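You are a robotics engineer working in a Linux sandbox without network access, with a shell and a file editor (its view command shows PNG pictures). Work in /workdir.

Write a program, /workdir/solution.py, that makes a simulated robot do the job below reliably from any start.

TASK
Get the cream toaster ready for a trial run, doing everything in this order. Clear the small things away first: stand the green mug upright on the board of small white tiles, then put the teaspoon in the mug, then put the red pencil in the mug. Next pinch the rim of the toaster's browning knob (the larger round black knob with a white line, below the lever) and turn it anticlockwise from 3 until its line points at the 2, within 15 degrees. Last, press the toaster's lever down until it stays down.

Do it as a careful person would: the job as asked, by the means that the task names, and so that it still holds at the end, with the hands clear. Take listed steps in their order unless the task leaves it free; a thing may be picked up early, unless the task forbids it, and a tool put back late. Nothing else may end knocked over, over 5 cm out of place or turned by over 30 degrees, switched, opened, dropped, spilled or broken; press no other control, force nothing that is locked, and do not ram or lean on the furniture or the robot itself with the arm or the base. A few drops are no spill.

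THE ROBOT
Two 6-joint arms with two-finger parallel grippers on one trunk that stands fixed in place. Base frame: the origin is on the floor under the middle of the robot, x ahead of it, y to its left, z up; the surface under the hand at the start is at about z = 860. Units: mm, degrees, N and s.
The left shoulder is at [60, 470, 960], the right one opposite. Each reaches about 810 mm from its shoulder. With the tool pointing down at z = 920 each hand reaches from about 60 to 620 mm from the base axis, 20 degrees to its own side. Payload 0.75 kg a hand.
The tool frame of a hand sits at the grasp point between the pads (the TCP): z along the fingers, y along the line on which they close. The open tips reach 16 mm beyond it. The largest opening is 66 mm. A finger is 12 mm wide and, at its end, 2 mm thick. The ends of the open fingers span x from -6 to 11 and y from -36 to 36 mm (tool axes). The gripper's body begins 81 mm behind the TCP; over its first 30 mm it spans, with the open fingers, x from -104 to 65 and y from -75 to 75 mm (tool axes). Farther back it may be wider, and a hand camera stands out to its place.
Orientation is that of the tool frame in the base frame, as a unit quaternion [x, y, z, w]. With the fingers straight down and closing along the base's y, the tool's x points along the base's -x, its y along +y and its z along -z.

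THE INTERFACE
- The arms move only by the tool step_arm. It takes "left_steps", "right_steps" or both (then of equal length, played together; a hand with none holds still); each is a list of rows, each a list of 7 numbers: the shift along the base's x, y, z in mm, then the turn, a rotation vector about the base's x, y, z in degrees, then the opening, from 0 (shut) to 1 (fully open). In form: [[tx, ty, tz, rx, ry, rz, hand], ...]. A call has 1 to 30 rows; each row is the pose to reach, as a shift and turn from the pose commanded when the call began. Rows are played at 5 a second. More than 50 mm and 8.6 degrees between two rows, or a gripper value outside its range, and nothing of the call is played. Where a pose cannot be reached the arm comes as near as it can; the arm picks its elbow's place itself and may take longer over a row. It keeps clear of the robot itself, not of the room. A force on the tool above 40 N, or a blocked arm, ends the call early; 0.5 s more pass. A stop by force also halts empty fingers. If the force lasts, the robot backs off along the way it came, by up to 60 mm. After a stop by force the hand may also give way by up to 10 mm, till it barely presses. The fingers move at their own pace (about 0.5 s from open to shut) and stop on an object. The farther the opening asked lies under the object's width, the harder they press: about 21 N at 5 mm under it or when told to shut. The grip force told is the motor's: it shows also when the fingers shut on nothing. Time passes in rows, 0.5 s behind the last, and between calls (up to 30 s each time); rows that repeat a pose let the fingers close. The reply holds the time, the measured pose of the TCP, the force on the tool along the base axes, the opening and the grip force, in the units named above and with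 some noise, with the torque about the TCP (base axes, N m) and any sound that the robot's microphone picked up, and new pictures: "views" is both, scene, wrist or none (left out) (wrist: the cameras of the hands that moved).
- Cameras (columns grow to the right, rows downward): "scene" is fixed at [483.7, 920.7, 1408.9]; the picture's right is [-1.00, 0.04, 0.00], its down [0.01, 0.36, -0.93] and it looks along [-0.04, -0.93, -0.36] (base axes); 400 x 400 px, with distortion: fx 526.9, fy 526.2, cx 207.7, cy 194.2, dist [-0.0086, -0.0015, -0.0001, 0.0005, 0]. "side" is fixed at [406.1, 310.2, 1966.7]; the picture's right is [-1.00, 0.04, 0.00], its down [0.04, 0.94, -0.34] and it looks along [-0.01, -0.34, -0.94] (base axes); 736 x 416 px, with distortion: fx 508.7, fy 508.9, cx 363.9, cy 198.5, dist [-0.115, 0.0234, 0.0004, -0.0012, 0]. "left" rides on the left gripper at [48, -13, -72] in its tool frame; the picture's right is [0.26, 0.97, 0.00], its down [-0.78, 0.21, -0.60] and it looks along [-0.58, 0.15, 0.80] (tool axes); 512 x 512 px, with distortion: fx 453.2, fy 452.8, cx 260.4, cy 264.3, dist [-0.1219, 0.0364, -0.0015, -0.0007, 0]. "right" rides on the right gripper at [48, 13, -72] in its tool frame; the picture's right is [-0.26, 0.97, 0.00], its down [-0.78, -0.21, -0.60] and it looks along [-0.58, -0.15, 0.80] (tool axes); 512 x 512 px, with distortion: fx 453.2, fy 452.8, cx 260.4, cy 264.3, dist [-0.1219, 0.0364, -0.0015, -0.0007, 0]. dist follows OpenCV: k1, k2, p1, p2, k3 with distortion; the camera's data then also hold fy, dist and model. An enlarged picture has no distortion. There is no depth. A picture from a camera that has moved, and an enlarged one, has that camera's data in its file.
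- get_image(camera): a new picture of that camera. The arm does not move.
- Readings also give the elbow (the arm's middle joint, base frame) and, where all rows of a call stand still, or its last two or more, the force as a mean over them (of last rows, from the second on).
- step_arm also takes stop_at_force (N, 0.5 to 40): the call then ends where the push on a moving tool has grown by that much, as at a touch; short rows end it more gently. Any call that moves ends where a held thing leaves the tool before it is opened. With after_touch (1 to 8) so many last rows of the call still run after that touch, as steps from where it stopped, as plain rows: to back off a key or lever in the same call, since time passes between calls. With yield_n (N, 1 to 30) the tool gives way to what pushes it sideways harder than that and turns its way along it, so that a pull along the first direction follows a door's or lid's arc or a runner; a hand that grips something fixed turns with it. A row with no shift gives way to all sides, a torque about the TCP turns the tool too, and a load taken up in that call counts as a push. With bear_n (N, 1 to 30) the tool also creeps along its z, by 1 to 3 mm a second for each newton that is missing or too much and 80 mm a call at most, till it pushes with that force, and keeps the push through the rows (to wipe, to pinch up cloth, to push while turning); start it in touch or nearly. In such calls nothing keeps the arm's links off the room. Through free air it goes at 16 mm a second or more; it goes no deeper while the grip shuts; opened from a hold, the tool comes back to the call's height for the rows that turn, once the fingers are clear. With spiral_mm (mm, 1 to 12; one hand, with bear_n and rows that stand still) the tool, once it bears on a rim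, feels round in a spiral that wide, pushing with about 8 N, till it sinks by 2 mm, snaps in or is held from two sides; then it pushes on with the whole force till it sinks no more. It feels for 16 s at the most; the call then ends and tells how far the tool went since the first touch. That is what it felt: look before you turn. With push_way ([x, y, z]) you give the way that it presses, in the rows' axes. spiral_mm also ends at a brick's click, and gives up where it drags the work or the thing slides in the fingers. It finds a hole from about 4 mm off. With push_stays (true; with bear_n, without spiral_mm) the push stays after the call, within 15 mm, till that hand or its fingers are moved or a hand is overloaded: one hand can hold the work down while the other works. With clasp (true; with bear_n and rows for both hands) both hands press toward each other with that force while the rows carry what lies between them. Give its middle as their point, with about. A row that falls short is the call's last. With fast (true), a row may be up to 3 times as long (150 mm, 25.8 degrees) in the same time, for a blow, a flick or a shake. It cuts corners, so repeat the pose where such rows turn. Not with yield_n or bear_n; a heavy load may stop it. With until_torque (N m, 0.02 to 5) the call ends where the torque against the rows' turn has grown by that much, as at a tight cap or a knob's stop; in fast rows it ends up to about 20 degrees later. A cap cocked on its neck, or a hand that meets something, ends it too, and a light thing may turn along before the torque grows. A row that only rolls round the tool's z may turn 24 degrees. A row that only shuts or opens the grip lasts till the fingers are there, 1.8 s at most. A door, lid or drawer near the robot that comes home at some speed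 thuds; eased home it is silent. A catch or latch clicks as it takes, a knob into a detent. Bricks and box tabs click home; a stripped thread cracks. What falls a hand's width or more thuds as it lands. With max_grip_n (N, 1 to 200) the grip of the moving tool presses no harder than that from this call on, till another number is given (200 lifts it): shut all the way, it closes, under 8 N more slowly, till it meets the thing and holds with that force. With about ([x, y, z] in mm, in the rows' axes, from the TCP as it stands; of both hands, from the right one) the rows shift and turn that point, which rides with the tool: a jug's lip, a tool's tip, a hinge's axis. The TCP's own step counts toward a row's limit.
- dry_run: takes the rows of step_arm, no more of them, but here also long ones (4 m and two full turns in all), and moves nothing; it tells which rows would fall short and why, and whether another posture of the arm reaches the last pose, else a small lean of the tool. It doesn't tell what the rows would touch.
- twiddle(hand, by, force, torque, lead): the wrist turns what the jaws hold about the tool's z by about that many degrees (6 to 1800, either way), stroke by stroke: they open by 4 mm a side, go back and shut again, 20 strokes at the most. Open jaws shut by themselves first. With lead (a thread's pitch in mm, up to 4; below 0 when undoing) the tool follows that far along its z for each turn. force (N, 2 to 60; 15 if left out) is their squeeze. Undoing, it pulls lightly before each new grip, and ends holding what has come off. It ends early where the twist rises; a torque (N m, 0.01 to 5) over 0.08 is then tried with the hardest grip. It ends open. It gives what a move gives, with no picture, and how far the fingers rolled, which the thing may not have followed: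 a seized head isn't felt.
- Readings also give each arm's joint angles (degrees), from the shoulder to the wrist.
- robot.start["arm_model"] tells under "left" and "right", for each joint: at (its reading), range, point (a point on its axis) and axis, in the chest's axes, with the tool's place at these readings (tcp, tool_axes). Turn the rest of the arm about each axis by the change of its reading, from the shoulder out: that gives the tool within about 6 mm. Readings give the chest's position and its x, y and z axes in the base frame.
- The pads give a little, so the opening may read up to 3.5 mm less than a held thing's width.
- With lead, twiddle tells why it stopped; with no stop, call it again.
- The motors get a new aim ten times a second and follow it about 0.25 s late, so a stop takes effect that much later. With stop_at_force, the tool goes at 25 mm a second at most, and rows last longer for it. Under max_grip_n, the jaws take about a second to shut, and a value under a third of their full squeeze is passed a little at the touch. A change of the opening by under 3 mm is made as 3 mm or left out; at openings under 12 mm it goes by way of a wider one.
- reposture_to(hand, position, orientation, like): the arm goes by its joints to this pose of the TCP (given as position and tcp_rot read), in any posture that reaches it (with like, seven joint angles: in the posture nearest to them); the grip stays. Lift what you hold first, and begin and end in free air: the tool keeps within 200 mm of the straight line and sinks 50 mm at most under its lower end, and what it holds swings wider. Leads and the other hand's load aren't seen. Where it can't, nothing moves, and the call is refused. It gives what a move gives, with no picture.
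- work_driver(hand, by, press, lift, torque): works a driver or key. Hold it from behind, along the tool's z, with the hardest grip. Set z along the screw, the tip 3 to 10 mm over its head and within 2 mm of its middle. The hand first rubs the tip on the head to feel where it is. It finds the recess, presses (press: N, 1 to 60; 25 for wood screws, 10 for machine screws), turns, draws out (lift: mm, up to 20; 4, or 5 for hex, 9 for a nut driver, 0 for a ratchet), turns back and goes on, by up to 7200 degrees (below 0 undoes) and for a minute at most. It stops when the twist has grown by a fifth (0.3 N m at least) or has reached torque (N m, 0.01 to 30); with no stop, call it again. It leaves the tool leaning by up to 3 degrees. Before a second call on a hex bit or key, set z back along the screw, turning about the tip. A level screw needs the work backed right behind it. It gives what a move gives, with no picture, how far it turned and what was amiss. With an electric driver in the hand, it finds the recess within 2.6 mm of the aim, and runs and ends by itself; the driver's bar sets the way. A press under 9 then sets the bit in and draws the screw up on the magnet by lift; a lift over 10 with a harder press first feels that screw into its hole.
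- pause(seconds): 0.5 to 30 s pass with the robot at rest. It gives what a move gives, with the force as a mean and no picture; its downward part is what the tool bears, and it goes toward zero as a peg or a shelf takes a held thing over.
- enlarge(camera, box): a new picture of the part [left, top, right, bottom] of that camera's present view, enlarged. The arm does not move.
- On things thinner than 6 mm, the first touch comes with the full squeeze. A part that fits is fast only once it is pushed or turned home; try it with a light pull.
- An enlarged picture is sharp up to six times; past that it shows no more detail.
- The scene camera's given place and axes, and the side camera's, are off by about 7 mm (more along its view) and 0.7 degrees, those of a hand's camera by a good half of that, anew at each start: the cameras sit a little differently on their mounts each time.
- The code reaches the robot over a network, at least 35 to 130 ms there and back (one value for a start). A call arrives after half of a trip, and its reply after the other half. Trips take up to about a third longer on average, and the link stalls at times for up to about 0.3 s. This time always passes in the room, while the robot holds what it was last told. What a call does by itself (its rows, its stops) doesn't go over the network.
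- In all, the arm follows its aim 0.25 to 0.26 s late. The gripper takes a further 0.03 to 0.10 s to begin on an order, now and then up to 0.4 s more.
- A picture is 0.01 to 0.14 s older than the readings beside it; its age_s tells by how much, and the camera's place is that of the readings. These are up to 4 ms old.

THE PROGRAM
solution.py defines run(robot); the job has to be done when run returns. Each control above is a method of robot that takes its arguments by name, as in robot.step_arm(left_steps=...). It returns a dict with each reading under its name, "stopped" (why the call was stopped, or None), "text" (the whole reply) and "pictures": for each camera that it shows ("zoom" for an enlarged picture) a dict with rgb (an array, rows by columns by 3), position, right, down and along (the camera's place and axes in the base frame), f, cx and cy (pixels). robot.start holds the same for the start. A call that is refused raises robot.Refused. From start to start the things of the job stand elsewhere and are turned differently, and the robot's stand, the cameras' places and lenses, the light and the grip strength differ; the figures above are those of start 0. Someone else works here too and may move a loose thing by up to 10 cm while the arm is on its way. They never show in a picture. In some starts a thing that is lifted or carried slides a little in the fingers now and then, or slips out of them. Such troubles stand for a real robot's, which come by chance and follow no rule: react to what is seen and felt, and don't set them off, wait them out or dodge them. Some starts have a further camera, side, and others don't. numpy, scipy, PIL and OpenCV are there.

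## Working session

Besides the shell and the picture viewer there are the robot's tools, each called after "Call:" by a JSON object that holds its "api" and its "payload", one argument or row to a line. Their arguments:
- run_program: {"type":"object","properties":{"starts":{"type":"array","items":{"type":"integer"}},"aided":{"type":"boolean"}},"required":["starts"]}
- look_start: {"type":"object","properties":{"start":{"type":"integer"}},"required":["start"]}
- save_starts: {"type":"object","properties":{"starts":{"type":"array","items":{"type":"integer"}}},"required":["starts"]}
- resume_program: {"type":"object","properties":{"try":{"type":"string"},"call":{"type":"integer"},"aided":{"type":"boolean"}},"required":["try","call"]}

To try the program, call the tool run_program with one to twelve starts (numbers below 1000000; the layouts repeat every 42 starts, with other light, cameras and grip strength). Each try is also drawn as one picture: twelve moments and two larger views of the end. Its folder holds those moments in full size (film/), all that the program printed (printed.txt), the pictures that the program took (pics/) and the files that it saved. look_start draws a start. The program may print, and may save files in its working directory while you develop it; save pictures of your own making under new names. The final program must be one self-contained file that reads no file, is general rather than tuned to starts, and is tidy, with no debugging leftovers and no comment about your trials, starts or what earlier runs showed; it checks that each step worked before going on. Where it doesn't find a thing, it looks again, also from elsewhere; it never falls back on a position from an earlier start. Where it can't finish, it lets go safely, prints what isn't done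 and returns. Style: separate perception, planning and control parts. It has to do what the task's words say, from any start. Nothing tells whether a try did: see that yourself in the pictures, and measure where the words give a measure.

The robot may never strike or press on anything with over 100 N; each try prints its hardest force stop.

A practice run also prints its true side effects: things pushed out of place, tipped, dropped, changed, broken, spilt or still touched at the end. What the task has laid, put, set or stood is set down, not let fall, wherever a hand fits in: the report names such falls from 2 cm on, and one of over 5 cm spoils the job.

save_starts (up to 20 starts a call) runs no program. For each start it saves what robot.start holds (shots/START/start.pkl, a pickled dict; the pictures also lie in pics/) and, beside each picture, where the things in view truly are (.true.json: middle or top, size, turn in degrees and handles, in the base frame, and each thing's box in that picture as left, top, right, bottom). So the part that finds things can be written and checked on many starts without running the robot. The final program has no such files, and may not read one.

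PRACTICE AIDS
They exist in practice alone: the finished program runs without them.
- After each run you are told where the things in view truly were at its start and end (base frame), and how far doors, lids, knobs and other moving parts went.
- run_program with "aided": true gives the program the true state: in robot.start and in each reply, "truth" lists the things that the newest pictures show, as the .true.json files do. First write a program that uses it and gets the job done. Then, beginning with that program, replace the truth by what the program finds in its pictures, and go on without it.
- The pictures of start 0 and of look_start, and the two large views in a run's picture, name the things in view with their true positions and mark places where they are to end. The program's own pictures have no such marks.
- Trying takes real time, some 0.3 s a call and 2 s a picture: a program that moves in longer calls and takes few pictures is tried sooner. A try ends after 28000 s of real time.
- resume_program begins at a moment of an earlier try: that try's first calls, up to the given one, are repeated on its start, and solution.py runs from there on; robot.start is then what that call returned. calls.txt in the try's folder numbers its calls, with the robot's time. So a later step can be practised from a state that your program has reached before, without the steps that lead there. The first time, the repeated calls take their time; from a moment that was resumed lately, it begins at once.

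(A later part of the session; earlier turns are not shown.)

```bash
cd /workdir; cat src/p3_plan.py src/p3b_grasps.py
```

```text
# ======================================================================================================
# Planning
# ======================================================================================================

UPPER_ARM = (59.55, 0.0, 300.0)
FOREARM = 300.0
HAND = 199.8
FULL_OPENING = 66.0
JOINT_LOW = np.array([-60, -75, 28, -165, 15, -168.0])
JOINT_HIGH = np.array([120, 66, 150, 165, 108, 168.0])
JOINT_EFFORT = np.array([1.0, 1.0, 0.7, 0.5, 0.5, 0.3])
UPPER_ARM_BALLS, ARM_BALLS = 4, 11
PARKED = np.array([-35, -35, 100, 0, 90, 0.0])


def finger_balls(opening):
    """Centre and radius of balls that cover both fingers, in the tool frame."""
    finger = ((0, 1, 11, 6), (0, 4, -2, 9), (-8, 9, -22, 11), (8, 9, -22, 11), (-15, 13, -46, 14), (16, 13, -46, 14))
    return [(x, side * (opening / 2 + y), z, r) for side in (-1, 1) for x, y, z, r in finger]


class Chain:
    """Kinematics and shape of one arm, with the corrections found by calibration."""

    def __init__(self, side, mount):
        self.sign = 1 if side == "right" else -1
        self.shoulder = shift(60, -470 * self.sign, 960)
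        self.nominal_mount = self.mount = mount
        self.offsets = np.zeros(6)

    def frames(self, joints):
        """Poses of the upper arm, the forearm and the tool."""
        q1, q2, q3, q4, q5, q6 = np.moveaxis(joints, -1, 0)
        upper = self.shoulder @ turn("z", self.sign * q1) @ turn("y", q2)
        fore = upper @ shift(*UPPER_ARM) @ turn("y", q3 - 90)
        wrist = fore @ shift(FOREARM) @ turn("x", self.sign * q4) @ turn("y", q5) @ turn("x", self.sign * q6)
        return upper, fore, wrist @ shift(HAND) @ turn("y", 90.0)

    def forward(self, joints):
        return self.frames(joints)[2]

    def solve(self, pose):
        """Joint angles for tool poses, elbow up and wrist unflipped; NaN where a pose is too far."""
        x, y, z = np.moveaxis(origin(pose) - HAND * pose[..., :3, 2] - origin(self.shoulder), -1, 0)
        radius, length = np.hypot(x, y), np.hypot(UPPER_ARM[0], UPPER_ARM[2])
        span = np.hypot(radius, z)
        with np.errstate(invalid="ignore"):
            rise = np.arctan2(z, radius) + np.arccos((length ** 2 + span ** 2 - FOREARM ** 2) / (2 * length * span))
        azimuth = np.degrees(np.arctan2(y, x))
        lean = np.degrees(np.arctan2(UPPER_ARM[2], UPPER_ARM[0]) - rise)
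        dip = np.degrees(np.arctan2(length * np.sin(rise) - z, radius - length * np.cos(rise)))
        rest = turn("y", -dip) @ turn("z", -azimuth) @ pose @ turn("y", -90.0)
        twist = np.degrees(np.arctan2(rest[..., 1, 0], -rest[..., 2, 0]))
        bend = np.degrees(np.arccos(np.clip(rest[..., 0, 0], -1, 1)))
        roll = np.degrees(np.arctan2(rest[..., 0, 1], rest[..., 0, 2]))
        return np.stack([self.sign * azimuth, lean, dip - lean + 90, self.sign * twist, bend, self.sign * roll], -1)

    def balls(self, joints, opening, load=()):
        """Centres and radii of balls that cover the arm, and which of them may come down to the bench."""
        body = [(x, y, -88, 17) for x in (-11, 13) for y in (-62, -37, -12, 12, 37, 62)]
        body += [(57, 13 * self.sign, -81, 14), (35, 13 * self.sign, -88, 9), (-62, 0, -122, 20)]
        body += [(-87, y, -113, 25) for y in (-8, 8)] + [(0, 0, -120, 32), (0, 0, -160, 35), (0, 0, -200, 38)]
        low = finger_balls(opening) + list(load)
        parts = [grid([0], [0], np.linspace(100, 300, UPPER_ARM_BALLS), [45]),
                 grid(np.linspace(0, 270, ARM_BALLS - UPPER_ARM_BALLS), [0], [0], [34]), np.array(body + low, float)]
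        centres = np.concatenate([carry(frame, part[:, :3]) for frame, part in zip(self.frames(joints), parts)], -2)
        radii = np.vstack(parts)[:, 3]
        return centres, radii, np.arange(len(radii)) >= len(radii) - len(low)

    def gravity(self, joints):
        """Rough torques of the arm's own weight about its joints, in N m."""
        upper, fore, tool = self.frames(joints)
        elbow, wrist = origin(fore), origin(tool) - HAND * tool[:3, 2]
        masses = ((0.79, carry(upper, [(21, 0, 226)])[0]), (0.74, carry(fore, [(188, 0, 0)])[0]),
                  (0.96, carry(tool, [(-17, 0, -100)])[0]))
        bend = (fore @ turn("x", self.sign * joints[3]))[:3, 1]
        hinges = ((origin(upper), upper[:3, 1], 0), (elbow, upper[:3, 1], 1), (wrist, self.sign * fore[:3, 0], 2),
                  (wrist, bend, 2))
        torques = [sum(np.cross(at - pivot, (0, 0, -9.81e-3 * mass)) @ axis for mass, at in masses[first:])
                   for pivot, axis, first in hinges]
        return np.array([0, *torques, 0])


def within_limits(joints):
    return ((joints >= JOINT_LOW) & (joints <= JOINT_HIGH)).all(-1)


def effort(start, end):
    return norm((end - start) * JOINT_EFFORT)


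class Block:
    """An upright box with rounded corners, from the bench up to a height; with no sides left, a cylinder."""

    def __init__(self, pose, half, top, rounding=0.0):
        self.to_local, self.half, self.top, self.rounding = inverse(pose), np.array(half) - rounding, top, rounding

    def distance(self, points):
        beyond = np.abs(carry(self.to_local, points)[..., :2]) - self.half
        aside = norm(np.maximum(beyond, 0)) + np.minimum(beyond.max(-1), 0) - self.rounding
        above = points[..., 2] - self.top
        return np.hypot(np.maximum(aside, 0), np.maximum(above, 0)) + np.minimum(np.maximum(aside, above), 0)


class Room:
    """What an arm has to keep clear of: named blocks, and a floor that lies above the low things."""

    def __init__(self, blocks, floor):
        self.blocks, self.floor = blocks, floor

    def without(self, *names, floor=None):
        return Room({name: block for name, block in self.blocks.items() if name not in names}, floor or self.floor)

    def distance(self, points):
        return np.min([block.distance(points) for block in self.blocks.values()], 0)

    def clearance(self, chain, joints, opening, load=(), reaching=False):
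        """Least distance to anything; when reaching, the fingers and their load may go below the floor."""
        centres, radii, low = chain.balls(joints, opening, load)
        gaps = np.where(low & reaching, np.inf, centres[..., 2] - self.floor)
        gaps[..., :UPPER_ARM_BALLS] = np.inf
        from_column = norm(centres[..., ARM_BALLS:, :2] - origin(chain.shoulder)[:2]) - 90
        gaps[..., ARM_BALLS:] = np.minimum(gaps[..., ARM_BALLS:], from_column)
        return (np.minimum(gaps, self.distance(centres)) - radii).min(-1)

    def hides(self, eyes, points):
        """For each eye and each of a thing's points, whether a block other than that thing's own lies between them."""
        lines = points[:, None] + (eyes[:, None, None] - points[:, None]) * np.linspace(0.08, 0.8, 10)[:, None]
        others = [block for block in self.blocks.values() if block.distance(points.mean(0)[None])[0] > 0]
        return np.any([block.distance(lines).min(-1) < 5 for block in others], 0)


def room_around(chain, poses, filled):
    """The room around an arm, with the other arm parked; until the tall things are found, it stays above them all."""
    idle = shift(60, 470 * chain.sign) @ turn("z", -chain.sign * PARKED[0])
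    blocks = {"arm": Block(idle @ shift(80), (230, 95), 2000, 80)}
    if "board" in poses:
        blocks["board"] = Block(poses["board"], BOARD_HALF, BENCH + BOARD_HEIGHT)
    if "toaster" in poses:
        blocks["toaster"] = Block(poses["toaster"] @ shift(*TOASTER_MIDDLE), TOASTER_HALF, BENCH + TOASTER_HEIGHT, 30)
        blocks["knobs"] = Block(poses["toaster"] @ shift(2, 28), (7, 40), BENCH + KNOB_HEIGHT + KNOB_RADIUS)
        blocks["lever"] = Block(poses["toaster"] @ shift(0, LEVER_ASIDE), (-LEVER_FRONT, 17), BENCH + LEVER_TOP)
    if "mug" in poses:
        rim = poses["mug"][2, 3] + MUG_HEIGHT
        blocks["mug"] = Block(poses["mug"], (MUG_RADIUS,) * 2, rim, MUG_RADIUS)
        blocks["handle"] = Block(poses["mug"] @ shift(55), (MUG_HANDLE - 55, 7), rim - 8)
        if filled:
            blocks["contents"] = Block(poses["mug"], (MUG_RADIUS + filled / 2,) * 2, rim + filled, MUG_RADIUS + filled / 2)
    unknown = TOASTER_HEIGHT if "toaster" not in poses else BOARD_HEIGHT + MUG_HEIGHT if "mug" not in poses else CLUTTER
    return Room(blocks, BENCH + unknown)


def plan_route(chain, room, start, goal, opening, load=(), margin=18.0):
    """Corners of a path through joint space that keeps clear of the room."""
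    if np.isnan(goal).any():
        raise Setback("the goal is out of the arm's reach")
    ends = room.clearance(chain, np.array([start, goal]), opening, load)

    def clear(corners):
        path = np.vstack([np.linspace(a, b, 2 + int(effort(a, b) / 2.5)) for a, b in zip(corners, corners[1:])])
        needed = np.minimum(margin, np.minimum(ends[0] + effort(start, path), ends[1] + effort(goal, path)) - 4)
        return (room.clearance(chain, path, opening, load) >= needed).all()

    if clear([start, goal]):
        return np.array([start, goal])
    rng = np.random.default_rng(0)
    for shares, spread in (([0.5], 12), ([0.5], 25), ([0.1, 0.9], 15), ([0.1, 0.9], 30)):
        middles = start + np.array(shares)[:, None] * (goal - start)
        vias = middles + rng.normal((0, -spread / 2, 0, 0, 0, 0), spread, (300, len(shares), 6))
        vias = vias[within_limits(vias).all(1)]
        vias = vias[(room.clearance(chain, vias, opening, load) > margin).all(1)]
        routes = [np.vstack([start, via, goal]) for via in vias]
        for route in sorted(routes, key=lambda route: effort(route[:-1], route[1:]).sum())[:60]:
            if clear(route):
                return route
    raise Setback("no free path for the arm")


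def plan_line(chain, start, end, pitch=8.0):
    """Joint angles along the straight way between two tool poses."""
    step = step_between(start, end)
    count = 2 + int(max(norm(step[:3]), 3 * norm(step[3:])) / pitch)
    path = chain.solve(np.array([stepped(start, step * share) for share in np.linspace(0, 1, count)]))
    if not (np.abs(np.diff(path, axis=0)) < 20).all():
        raise Setback("the arm cannot follow a straight line there")
    return path


def eased(chain, corners, speed):
    """Postures, one for each row, along the corners of a joint path; the pace eases in and out."""
    fine = np.vstack([np.linspace(a, b, 8, endpoint=False) for a, b in zip(corners, corners[1:])] + [corners[-1]])
    lengths = np.maximum(norm(np.diff(origin(chain.forward(fine)), axis=0)), 4 * np.abs(np.diff(fine, axis=0)).max(1))
    marks = np.r_[0, np.cumsum(lengths)]
    shares = np.linspace(0, 1, 2 + int(1.3 * marks[-1] * 5 / speed))[1:]
    ways = marks[-1] * (shares - 0.6 * np.sin(2 * np.pi * shares) / (2 * np.pi))
    return np.stack([np.interp(ways, marks, column) for column in fine.T], 1)


def viewpoints(chain, room, points, wish):
    """Postures that show some points, and how far each falls short of the wish (distance, elevation, azimuths)."""
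    target, (distance, elevation, azimuths) = points.mean(0), wish
    spans = ((0.85 * distance, distance + 220), (max(10, elevation - 35), min(88, elevation + 25)), azimuths,
             (0, 360), (-20, 2), (-10, 10))
    rng = np.random.default_rng(int(1000 * np.abs(target).sum()))
    far, steep, azimuth, roll, raised, aside = (rng.uniform(*span, 20000) for span in spans)
    cameras = shift(*target) @ pointing(azimuth, steep, roll) @ shift(z=-far) @ turn("x", raised) @ turn("y", aside)
    joints = chain.solve(cameras @ inverse(chain.mount))
    good = np.flatnonzero(within_limits(joints))[:2000]
    good = good[room.clearance(chain, joints[good], FULL_OPENING) > 22]

    rays = carry(inverse(cameras[good]), points)
    rays /= norm(rays)[..., None]
    balls = np.array(finger_balls(FULL_OPENING))
    centres = carry(inverse(chain.mount), balls[:, :3])
    covered = (rays @ centres.T > np.sqrt(norm(centres) ** 2 - (balls[:, 3] + 3) ** 2)).any(-1)
    outside = np.abs(rays[..., :2]).max(-1) > 0.5 * rays[..., 2]
    lost = (covered | outside | room.hides(origin(cameras[good]), points)).mean(1)
    stretch = np.maximum(58 - joints[good, 2], 0)
    off_wish = 0.4 * np.abs(far[good] - distance) + 1.2 * np.abs(steep[good] - elevation)
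    return joints[good], off_wish + 400 * lost + stretch ** 2 / 3


def most_telling(chain, candidates, taken, board):
    """How much a sighting of the board from each candidate posture would add to the calibration."""
    joints = np.vstack([candidates, *taken])

    def seen(errors):
        cameras = chain.forward(joints + errors[:6]) @ chain.mount @ from_step(errors[6:12])
        return inverse(cameras) @ board @ placed(*errors[12:14], 0, errors[14])

    spread = np.r_[OFFSET_SPREAD, MOUNT_SPREAD, 10, 10, 2]
    slopes = np.stack([step_between(seen(0 * spread), seen(error)) * (1, 1, 1, 3, 3, 3) for error in np.diag(spread)], -1)
    news = np.swapaxes(slopes, 1, 2) @ slopes / 0.6 ** 2
    return np.linalg.slogdet(np.eye(len(spread)) + news[len(candidates):].sum(0) + news[:len(candidates)])[1]



# ------------------------------------------------------------------------------------------ holds

DOWN = turn("y", 180.0)
FROM_TIPS = shift(-3, 0, -16)       # leads from the middle of the fingers' ends to the TCP
UNDER_RIM = shift(MUG_RADIUS - MUG_WALL / 2, 0, MUG_HEIGHT - 8)
RIM_OPENING, STICK_OPENING, KNOB_OPENING = 32.0, 36.0, 42.0
CARRY_HEIGHT = BENCH + CLUTTER + 20
RELAY_COST = 70.0                   # a stick is laid down on the way if the direct plan costs more
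RAKE_COST = 120.0                   # and it is first drawn into the open if that saves more than this
RAKE_LENGTH = 80.0
STICK_LIFT = 70.0

Plan = namedtuple("Plan", "cost hold stations")     # the tool's pose in a thing's frame, and that thing's poses


def strain(chain, room, poses, opening, load=()):
    """Cost of sequences of tool poses: it grows near obstacles, joint limits and full stretch; infinite beyond them."""
    joints = chain.solve(poses)
    slack = np.minimum(joints - JOINT_LOW, JOINT_HIGH - joints).min((-2, -1))
    cost, fits = np.full(slack.shape, np.inf), slack > 0
    gap = room.clearance(chain, joints[fits], opening, load, reaching=True).min(-1)
    way = effort(joints[fits][:, :-1], joints[fits][:, 1:]).sum(-1)
    stretch = np.maximum(54 - joints[fits][..., 2].min(-1), 0)
    cost[fits] = np.where(gap > 3, 200 / np.maximum(gap, 3) + 80 / (slack[fits] + 3) + way / 15 + stretch ** 2 / 8, np.inf)
    return cost


def cheapest(costs):
    index = np.unravel_index(costs.argmin(), costs.shape)
    return costs[index], *index


def hovering(pose):
    """Where the hand waits above a tool pose, with that place in its camera's view."""
    return raised(backed(pose, 30), 28)


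def from_above(poses, short=8):
    """The way down to each tool pose, ending a little short of it."""
    return np.stack([hovering(poses), raised(poses, 28), raised(poses, short)], -3)


def rim_holds(on_wall, side, tilt):
    """One finger inside the mug and one outside, at frames on its wall; the hand tilts along the wall."""
    on_rim = on_wall @ shift(-(tilt / 28) ** 2) @ turn("z", side) @ DOWN
    return on_rim @ shift(tilt / 5.5, 0, 10 - np.abs(tilt) / 10) @ turn("y", tilt) @ FROM_TIPS


def plan_mug_move(chain, room, mug, goal):
    """Pinch the mug's wall at the rim and carry it low to a goal.

    To reach far, the hand tilts along the wall; beyond that it leans across it, and the mug leans along at first.
    """
    around, side, tilt, lean = grid(np.arange(45, 316, 10), (-90, 90), np.arange(-60, 61, 6), np.arange(0, 57, 8)).T
    on_wall = turn("z", around) @ UNDER_RIM
    holds = rim_holds(on_wall, side, tilt)
    shares = np.array([0, 0, 0.25, 0.5, 0.75, 1, 1])
    leaning = on_wall[:, None] @ turn("y", lean[:, None] * ramp(shares, 0.7, 0)) @ inverse(on_wall)[:, None]
    awkward = (tilt / 9) ** 2 + 4 * np.maximum(np.abs(tilt) - 48, 0) + lean + 5 * np.maximum(lean - 36, 0)
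    picking = strain(chain, room, from_above(mug @ leaning[:, 0] @ holds, 0), RIM_OPENING) + awkward
    some = np.argsort(picking)[:100]

    x, y, _ = (origin(mug) + shares[:, None] * (goal - origin(mug))).T
    z = np.r_[mug[2, 3], [CARRY_HEIGHT] * 5, goal[2]]
    stations = placed(x, y, z, yaw_of(mug) + np.arange(-120, 121, 10)[:, None] * shares) @ leaning[some, None]
    outline = np.vstack([rings([MUG_RADIUS], (10, 90), 12), (MUG_HANDLE, 0, 50)])
    around_mug = room.without("handle", "board")
    gaps = around_mug.distance(carry(stations, outline)).min((-2, -1))
    brushing = 8 * np.maximum(min(around_mug.distance(carry(mug, outline)).min(), 20) - gaps, 0)
    carrying = strain(chain, room.without("handle"), stations @ holds[some, None, None], RIM_OPENING)
    cost, hold, way = cheapest(picking[some, None] + carrying + brushing)
    return Plan(cost, holds[some[hold]], stations[hold, way])


def plan_mug_righting(chain, room, fallen, handle_side):
    """Pinch the rim of a fallen mug across from its handle, and raise it while the foot slides underneath."""
    around, side, tilt = grid(-handle_side * np.arange(70, 141, 10), (-90, 90), np.arange(-66, 67, 6)).T
    holds = rim_holds(turn("z", around) @ UNDER_RIM, side, tilt)
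    approach = (fallen @ ON_ITS_SIDE @ holds)[:, None] @ shift(z=np.array([-70, -35, 0]))
    picking = strain(chain, room, approach, RIM_OPENING) + (tilt / 12) ** 2 + 4 * np.maximum(np.abs(tilt) - 48, 0)

    shares, swings = np.linspace(0, 1, 10), np.arange(-150, 151, 15)[:, None]
    middles = fallen @ shift(MUG_HEIGHT / 2) @ turn("z", swings * ramp(shares, 0.3, 1))
    stations = (middles @ shift(MUG_RADIUS * shares - MUG_HEIGHT / 2 * (1 - shares), 0, 6 * np.sqrt(shares))
                @ turn("y", -90 * shares) @ ON_ITS_SIDE)
    raising = strain(chain, room, stations @ holds[:, None, None], RIM_OPENING) + np.abs(swings.T) / 10
    cost, hold, way = cheapest(picking[:, None] + raising)
    return Plan(cost, holds[hold], stations[way])


def stick_holds(pinch, rolls=(0,), cants=(0,)):
    """Fingertips on the surface, across a stick; unrolled, the hand's camera looks towards its front end.

    The hand tilts along the stick and cants across it. Returns the holds and how awkward each is.
    """
    roll, tilt, cant = grid(rolls, np.arange(-40, 41, 10), cants).T
    low_corner = 5 * np.abs(np.sin(np.radians(tilt))) + STICK_OPENING / 2 * np.abs(np.sin(np.radians(cant)))
    holds = shift(pinch, 0, low_corner) @ turn("x", cant) @ turn("z", roll) @ DOWN @ turn("y", tilt) @ FROM_TIPS
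    return holds, (tilt / 15) ** 2 + 1.5 * np.abs(cant)


def stick_balls(stick, hold):
    """Balls that cover a held stick, in the tool frame."""
    centres = carry(inverse(hold), grid(np.linspace(-stick.half, stick.half, 8), [0], [stick.axis]))
    return np.c_[centres, np.full(len(centres), 12.0)]


def stick_picks(chain, room, stick, poses, holds):
    """Cost of taking a stick at each pose, for each of its likenesses and each hold."""
    alike = poses[..., None, :, :] @ turn("z", np.array(stick.likenesses, float))
    picks = alike[..., None, :, :] @ holds
    return strain(chain, room, np.concatenate([raised(picks, STICK_LIFT)[..., None, :, :], from_above(picks)], -3), STICK_OPENING)


def plan_insertion(chain, room, stick, hold, mug):
    """Lower a held stick, front end first, from above the mug to its floor."""
    azimuth, lean = grid(np.arange(0, 360, 10), np.arange(-20, 21, 5)).T
    heights = np.array([MUG_HEIGHT + 30, MUG_HEIGHT / 2, MUG_FLOOR + 4])
    aside = -44 * np.tan(np.radians(lean))[:, None] * (0, 0.5, 1)
    stations = (shift(*origin(mug)) @ turn("z", azimuth[:, None]) @ shift(aside, 0, heights)
                @ turn("y", 90 + lean[:, None]) @ shift(-stick.half, 0, -stick.axis))
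    cost, way = cheapest(strain(chain, room, stations @ hold, STICK_OPENING) + (lean / 8) ** 2)
    return Plan(cost, hold, stations[way])


def direct_costs(chain, room, stick, poses, mug):
    """Cost of bringing a stick from each pose into the mug, by likeness and hold, and the insertion for each hold."""
    holds, awkward = stick_holds(stick.pinch)
    insertions = [plan_insertion(chain, room, stick, hold, mug) for hold in holds]
    return stick_picks(chain, room, stick, poses, holds) + awkward + [plan.cost for plan in insertions], insertions


def plan_stick_move(chain, room, stick, pose, mug):
    """Take a stick so that the same hand can put it in the mug; the first station is where it lies."""
    costs, insertions = direct_costs(chain, room, stick, pose, mug)
    cost, like, hold = cheapest(costs)
    return Plan(cost, insertions[hold].hold, [pose @ turn("z", stick.likenesses[like]), *insertions[hold].stations])


def free_places(room, stick, poses):
    """Poses for a stick on the bench, between the things that are known to stand on it and clear of them."""
    corners = [origin(pose) for pose in poses.values()] + list(carry(poses["toaster"], grid((20, 250), (-40, 100), [0])))
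    sides = ConvexHull(np.array(corners)[:, :2]).equations
    x, y, yaw = grid(np.arange(*WORK_AREA[:2], 25), np.arange(*WORK_AREA[2:], 25), np.arange(0, 360, 30)).T
    places = placed(x, y, BENCH, yaw)
    points = carry(places, grid(np.linspace(-stick.half, stick.half, 7), [0], [0]))
    inside = (points[..., :2] @ sides[:, :2].T + sides[:, 2]).max((1, 2)) < 25
    return places[inside & (room.distance(points).min(1) > 25)]


def plan_stick_relay(chain, room, stick, pose, places, onward):
    """Lay a stick down at one of some places, given the cost of going on from each."""
    options = [stick_holds(pinch, (0, 180), (-20, -10, 0, 10, 20)) for pinch in (-25, 8)]
    holds, awkward = map(np.concatenate, zip(*options))
    picking = stick_picks(chain, room, stick, pose, holds) + awkward
    some = np.argsort(picking.min(0))[:16]
    laying = stick_picks(chain, room, stick._replace(likenesses=(0,)), places, holds[some])
    way = norm(origin(places) - origin(pose)) / 30
    cost, place, like, hold = cheapest(picking[:, some] + laying + (onward + way)[:, None, None])
    return Plan(cost, holds[some[hold]], [pose @ turn("z", stick.likenesses[like]), places[place]])


def plan_stick_rake(chain, room, stick, pose):
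    """Draw a stick out of a tight place, with the shut fingertips slanting down behind it."""
    side, skew, pitch, roll, along, behind = grid((-90, 90), np.arange(-60, 61, 20), np.arange(35, 76, 10),
                                                  np.arange(0, 360, 45), np.arange(-50, 51, 25), (0, 5, 10)).T
    ahead = turn("z", side + skew)
    holds = shift(along) @ ahead @ shift(behind, 0, 4) @ pointing(0, pitch, roll) @ FROM_TIPS
    stations = pose @ ahead[:, None] @ shift(-np.linspace(0, RAKE_LENGTH, 3)) @ inverse(ahead)[:, None]
    drawing = stations @ holds[:, None]
    poses = np.concatenate([from_above(drawing[:, 0]), drawing, hovering(drawing[:, -1:])], 1)
    gaps = room.distance(carry(stations[:, 1:], grid(np.linspace(-stick.half, stick.half, 7), [0], [0]))).min(-1)
    awkward = np.maximum(70 - gaps, 0).sum(1) / 2 + np.abs(skew) / 5 + np.abs(along) / 5 + 3 * (10 - behind)
    cost, way = cheapest(strain(chain, room, poses, 0.0) + awkward)
    return Plan(cost, holds[way], stations[way])


def plan_knob_stroke(chain, room, toaster, by):
    """Pinch the knob's rim, coming down at a slant, and turn it clockwise by an angle."""
    pitch, middle, roll = grid(np.arange(12, 45, 2), np.arange(-40, 41, 4), (0, 180)).T
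    holds = turn("x", middle - by / 2) @ shift(TOASTER_FACE - 4 - pitch / 16) @ pointing(0, pitch, roll) @ FROM_TIPS
    stations = toaster @ shift(z=KNOB_HEIGHT) @ turn("x", np.linspace(0, by, 5))
    turning = shift(-8) @ stations @ holds[:, None]
    poses = np.concatenate([backed(turning[:, :1], 35), turning, backed(turning[:, -1:], 35)], 1)
    cost, hold = cheapest(strain(chain, room, poses, KNOB_OPENING) + (pitch / 12) ** 2)
    return Plan(cost, holds[hold], stations)


def plan_knob_turn(chain, room, toaster, by):
    """The whole turn in one stroke or, where that is a stretch, its first half."""
    whole, half = (plan_knob_stroke(chain, room, toaster, share * by) for share in (1, 0.5))
    return whole if whole.cost < half.cost + 10 else half._replace(cost=half.cost + 10)


def plan_lever_press(chain, room, toaster):
    """Push the lever's paddle straight down with the shut fingertips."""
    azimuth, pitch, roll = grid(np.arange(-30, 31, 10), np.arange(35, 66, 5), (0, 180)).T
    holds = shift(LEVER_FRONT + 12.5, 0, 5 * np.cos(np.radians(pitch))) @ pointing(azimuth, pitch, roll) @ FROM_TIPS
    stations = toaster @ shift(0, LEVER_ASIDE, LEVER_TOP - np.array([-20, 0, LEVER_TRAVEL / 2, LEVER_TRAVEL + 5]))
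    cost, hold = cheapest(strain(chain, room, stations @ holds[:, None], 0.0) + ((pitch - 52) / 8) ** 2 + (azimuth / 12) ** 2)
    return Plan(cost, holds[hold], stations)
```

```bash
cd /workdir; cat src/p4_control.py
```

```text
# ======================================================================================================
# Control
# ======================================================================================================

SAG = np.array([0.0, 0.17, 0.085, 0.5, 0.3, 0.0])          # degrees a joint gives per N m of weight
FRICTION = np.array([0.17, 0.52, 0.5, 0.16, 0.25, 0.18])   # degrees a moving joint trails its aim
LOADED_FRICTION = np.array([0.0, 0.06, 0.0, 0.0, 0.0, 0.0])
STRETCHED = 80.0                                           # elbow angle under which friction can read as a push
FEEL_STEP = 4.0
PUSH_STEP = 7.0
HARDEST_PUSH = 65.0                                        # mm by which an aim may lie beyond what the tool touches


def stairs(start, end, heading, rise):
    """Postures, and the way each joint is pushed in them, that move shoulder and elbow by turns.

    When the two move against each other in a stretched arm, their friction reads as a large force on the tool.
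    Here the one that raises the hand goes first, while the other is pushed the same way, too weakly to follow.
    """
    rising = 1 if heading[1] < 0 else 2
    up, down = heading.copy(), heading.copy()
    up[1:3], down[1:3] = -0.6, 0.6
    up[rising], down[3 - rising] = -1, 1
    corners = np.linspace(start, end, 2 + int(np.abs(end - start)[1:3].max() / rise))
    for last, goal in zip(corners, corners[1:]):
        high = last.copy()
        high[[rising, 4]] += (goal - last)[rising] * np.array([1, -1])
        yield from ((last, up), (high, up), (high, up), (high, down), (goal, down), (goal, down))


class Arm:
    """Moves one arm along joint paths, making up for its soft, sticking joints."""

    def __init__(self, robot, side):
        self.robot, self.side = robot, side
        self.reply = robot.start
        self.chain = Chain(side, inverse(self._read_pose()) @ camera_pose(robot.start["pictures"][side]))
        self.opening = FULL_OPENING
        self.load = ()
        self.lean = np.zeros(6)
        self.heading = np.ones(6)
        self.trim = np.zeros((2, 6))
        self.wary_below = 0.0
        self.aim = None
        self.tints = []

    # -------------------------------------------------------------------------------------- readings

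    def _read_pose(self):
        pose = shift(*self.reply[self.side + "_position"])
        pose[:3, :3] = Rotation.from_quat(self.reply[self.side + "_tcp_rot"]).as_matrix()
        return pose

    @property
    def readings(self):
        """Joint angles as the motors tell them; the tool's pose gives them more finely than their own list."""
        listed = np.delete(self.reply[self.side + "_joint angles"], 2)
        solved = self.chain.solve(self._read_pose())
        return solved if (np.abs(solved - listed) < 3).all() else listed

    @property
    def joints(self):
        return self.readings + self.chain.offsets

    @property
    def pose(self):
        return self.chain.forward(self.joints)

    @property
    def width(self):
        return self.reply[self.side + "_grip_width"]

    def view(self):
        """A new picture from the hand's camera, with the fingers masked."""
        picture = self.robot.get_image(camera=self.side)["pictures"][self.side]
        fingers = [carry(self.pose, corners) for corners in finger_corners(self.width)]
        return View(picture, self.pose @ self.chain.mount, self.tints, fingers)

    # -------------------------------------------------------------------------------------- commands

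    def _call(self, control, **arguments):
        try:
            self.reply = control(**arguments)
        except self.robot.Refused as refusal:
            raise Setback(f"the {self.side} arm was refused a move: {refusal}") from refusal

    def _known_aim(self):
        """The commanded pose; if it is not known, the pose that the arm is in is commanded first."""
        for _ in range(3):
            if self.aim is None:
                pose, posture = self._read_pose(), list(self.reply[self.side + "_joint angles"])
                self._call(self.robot.reposture_to, hand=self.side, position=origin(pose).tolist(), like=posture,
                           orientation=Rotation.from_matrix(pose[:3, :3]).as_quat().tolist())
                self.aim = None if self.reply["stopped"] else pose
        return self._read_pose() if self.aim is None else self.aim

    def _play(self, aims):
        """Play commanded poses as rows."""
        for part in np.split(np.array(aims), range(30, len(aims), 30)):
            rows = np.c_[step_between(self._known_aim(), part), np.full(len(part), self.opening / FULL_OPENING)]
            self._call(self.robot.step_arm, views="none", **{self.side + "_steps": rows.tolist()})
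            trouble = self.reply["stopped"] or ("out of reach" if "out of reach" in self.reply["text"] else None)
            self.aim = None if trouble else part[-1]
            if trouble:
                self.load = () if "left the tool" in trouble else self.load
                raise (Blocked if "force on the tool" in trouble else Setback)(f"the {self.side} arm reports: {trouble}")

    def _lag(self, joints, push):
        """How far each joint comes to rest from its aim, given the way it is pushed."""
        weight = self.chain.gravity(joints)
        learned = (self.trim[0] * (1 + push) + self.trim[1] * (1 - push)) / 2
        return SAG * weight - push * (FRICTION + LOADED_FRICTION * np.abs(weight)) + learned

    def _aims(self, goals, free):
        """The poses to command so that the joints pass through some postures."""
        aims, last = [self._known_aim()], self.joints
        for goal in goals:
            moving = np.abs(goal - last) > 0.06
            self.heading = np.where(moving, np.sign(goal - last), self.heading)
            by_turns = goal[2] < self.wary_below and self.heading[1] != self.heading[2]
            for joints, push in stairs(last, goal, self.heading, 2.5 if free else 0.8) if by_turns else [(goal, self.heading)]:
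                previous = aims[-1]
                step = step_between(previous, self.chain.forward(joints - self.chain.offsets - self._lag(joints, push) + self.lean))
                parts = 1 + int(max(norm(step[:3]) / 48, norm(step[3:]) / 8.3))
                aims += [stepped(previous, step * share) for share in np.arange(1, parts + 1) / parts]
            last = np.where(moving, goal, last)
        return aims[1:] + aims[-1:]

    def follow(self, path, speed=150.0, free=True):
        """Move along the corners of a joint path; in free air, learn from the miss."""
        start = self.joints
        goals = eased(self.chain, np.vstack([start, path]), speed)
        for tries_left in (2, 1, 0):
            try:
                self._play(self._aims(goals, free))
                break
            except Blocked:
                if not tries_left or self.joints[2] > STRETCHED:
                    raise
                self.wary_below = max(self.wary_below, self.joints[2] + 12)
                goals = goals[effort(self.joints, goals).argmin():]
        if free and not len(self.load):
            miss = 0.8 * np.clip(self.joints - goals[-1], -1, 1) * (np.abs(goals - start).max(0) > 0.06)
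            self.trim = np.clip(self.trim + miss * [self.heading > 0, self.heading < 0], -1.5, 1.5)

    def settle(self, goal, tolerance=1.0):
        """Correct the tool's pose in free air until it is at the goal."""
        for _ in range(4):
            miss = step_between(self.pose, goal)
            if norm(miss[:3]) < tolerance and norm(miss[3:]) < tolerance:
                return
            self.follow(plan_line(self.chain, self.pose, goal)[-1:])

    def glide(self, *goals, speed=70.0, free=True):
        """Move the tool in straight lines through some poses."""
        lines = [plan_line(self.chain, start, end)[1:] for start, end in zip((self.pose, *goals), goals)]
        self.follow(np.vstack(lines), speed, free)

    def feel_to(self, goal, way=(0, 0, -1), early=1.0, beyond=2.0):
        """Feel along a direction, from short of a pose, until the tool or its load meets something.

        The aim is left a little beyond the touch, or short of it; returns the shift from the pose to that aim.
        """
        def along(distance):
            return shift(*np.multiply(way, distance))

        def depth():
            return (origin(self.pose) - origin(goal)) @ way

        self.glide(along(-early) @ goal, speed=45.0, free=False)
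        for aim in np.arange(FEEL_STEP - early, 13, FEEL_STEP):
            before = depth()
            self.glide(along(aim) @ goal, free=False)
            print('    feel',aim,(depth()-before).round(1),depth().round(1))
            if depth() - before < FEEL_STEP / 2 and depth() < aim - 4.5:
                break
        offset = along(depth() + beyond)
        self.glide(offset @ goal, free=False)
        print('    eased',depth().round(1),self.reply[self.side+'_wrist_force'])
        return offset

    def push_down(self, start, travel):
        """Push straight down from a pose against a resistance, leaning ever harder, until the way ends."""
        try:
            for _ in range(30):
                depth = start[2, 3] - self.pose[2, 3]
                goal = self.chain.solve(shift(z=-depth - PUSH_STEP) @ start)
                self.follow(goal[None], 60.0, free=False)
                self.lean += 0.6 * (goal - self.joints)
                advance = start[2, 3] - self.pose[2, 3] - depth
                overreach = self.pose[2, 3] - self.chain.forward(goal + self.lean)[2, 3]
                print('   push',depth.round(1),advance.round(1),overreach.round(1),step_between(start,self.pose),self.reply[self.side+'_wrist_force'])
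                if depth > travel + 12 or overreach > HARDEST_PUSH or (depth > travel - 5 and advance < 0.5):
                    return
        finally:
            self.lean = np.zeros(6)

    def grip(self, opening):
        """Open or shut the fingers without moving the arm; returns the width that they come to."""
        self.opening = opening
        try:
            self._play([self._known_aim()] * 3)
        except Blocked:
            self._play([self._known_aim()] * 3)
        return self.width
```

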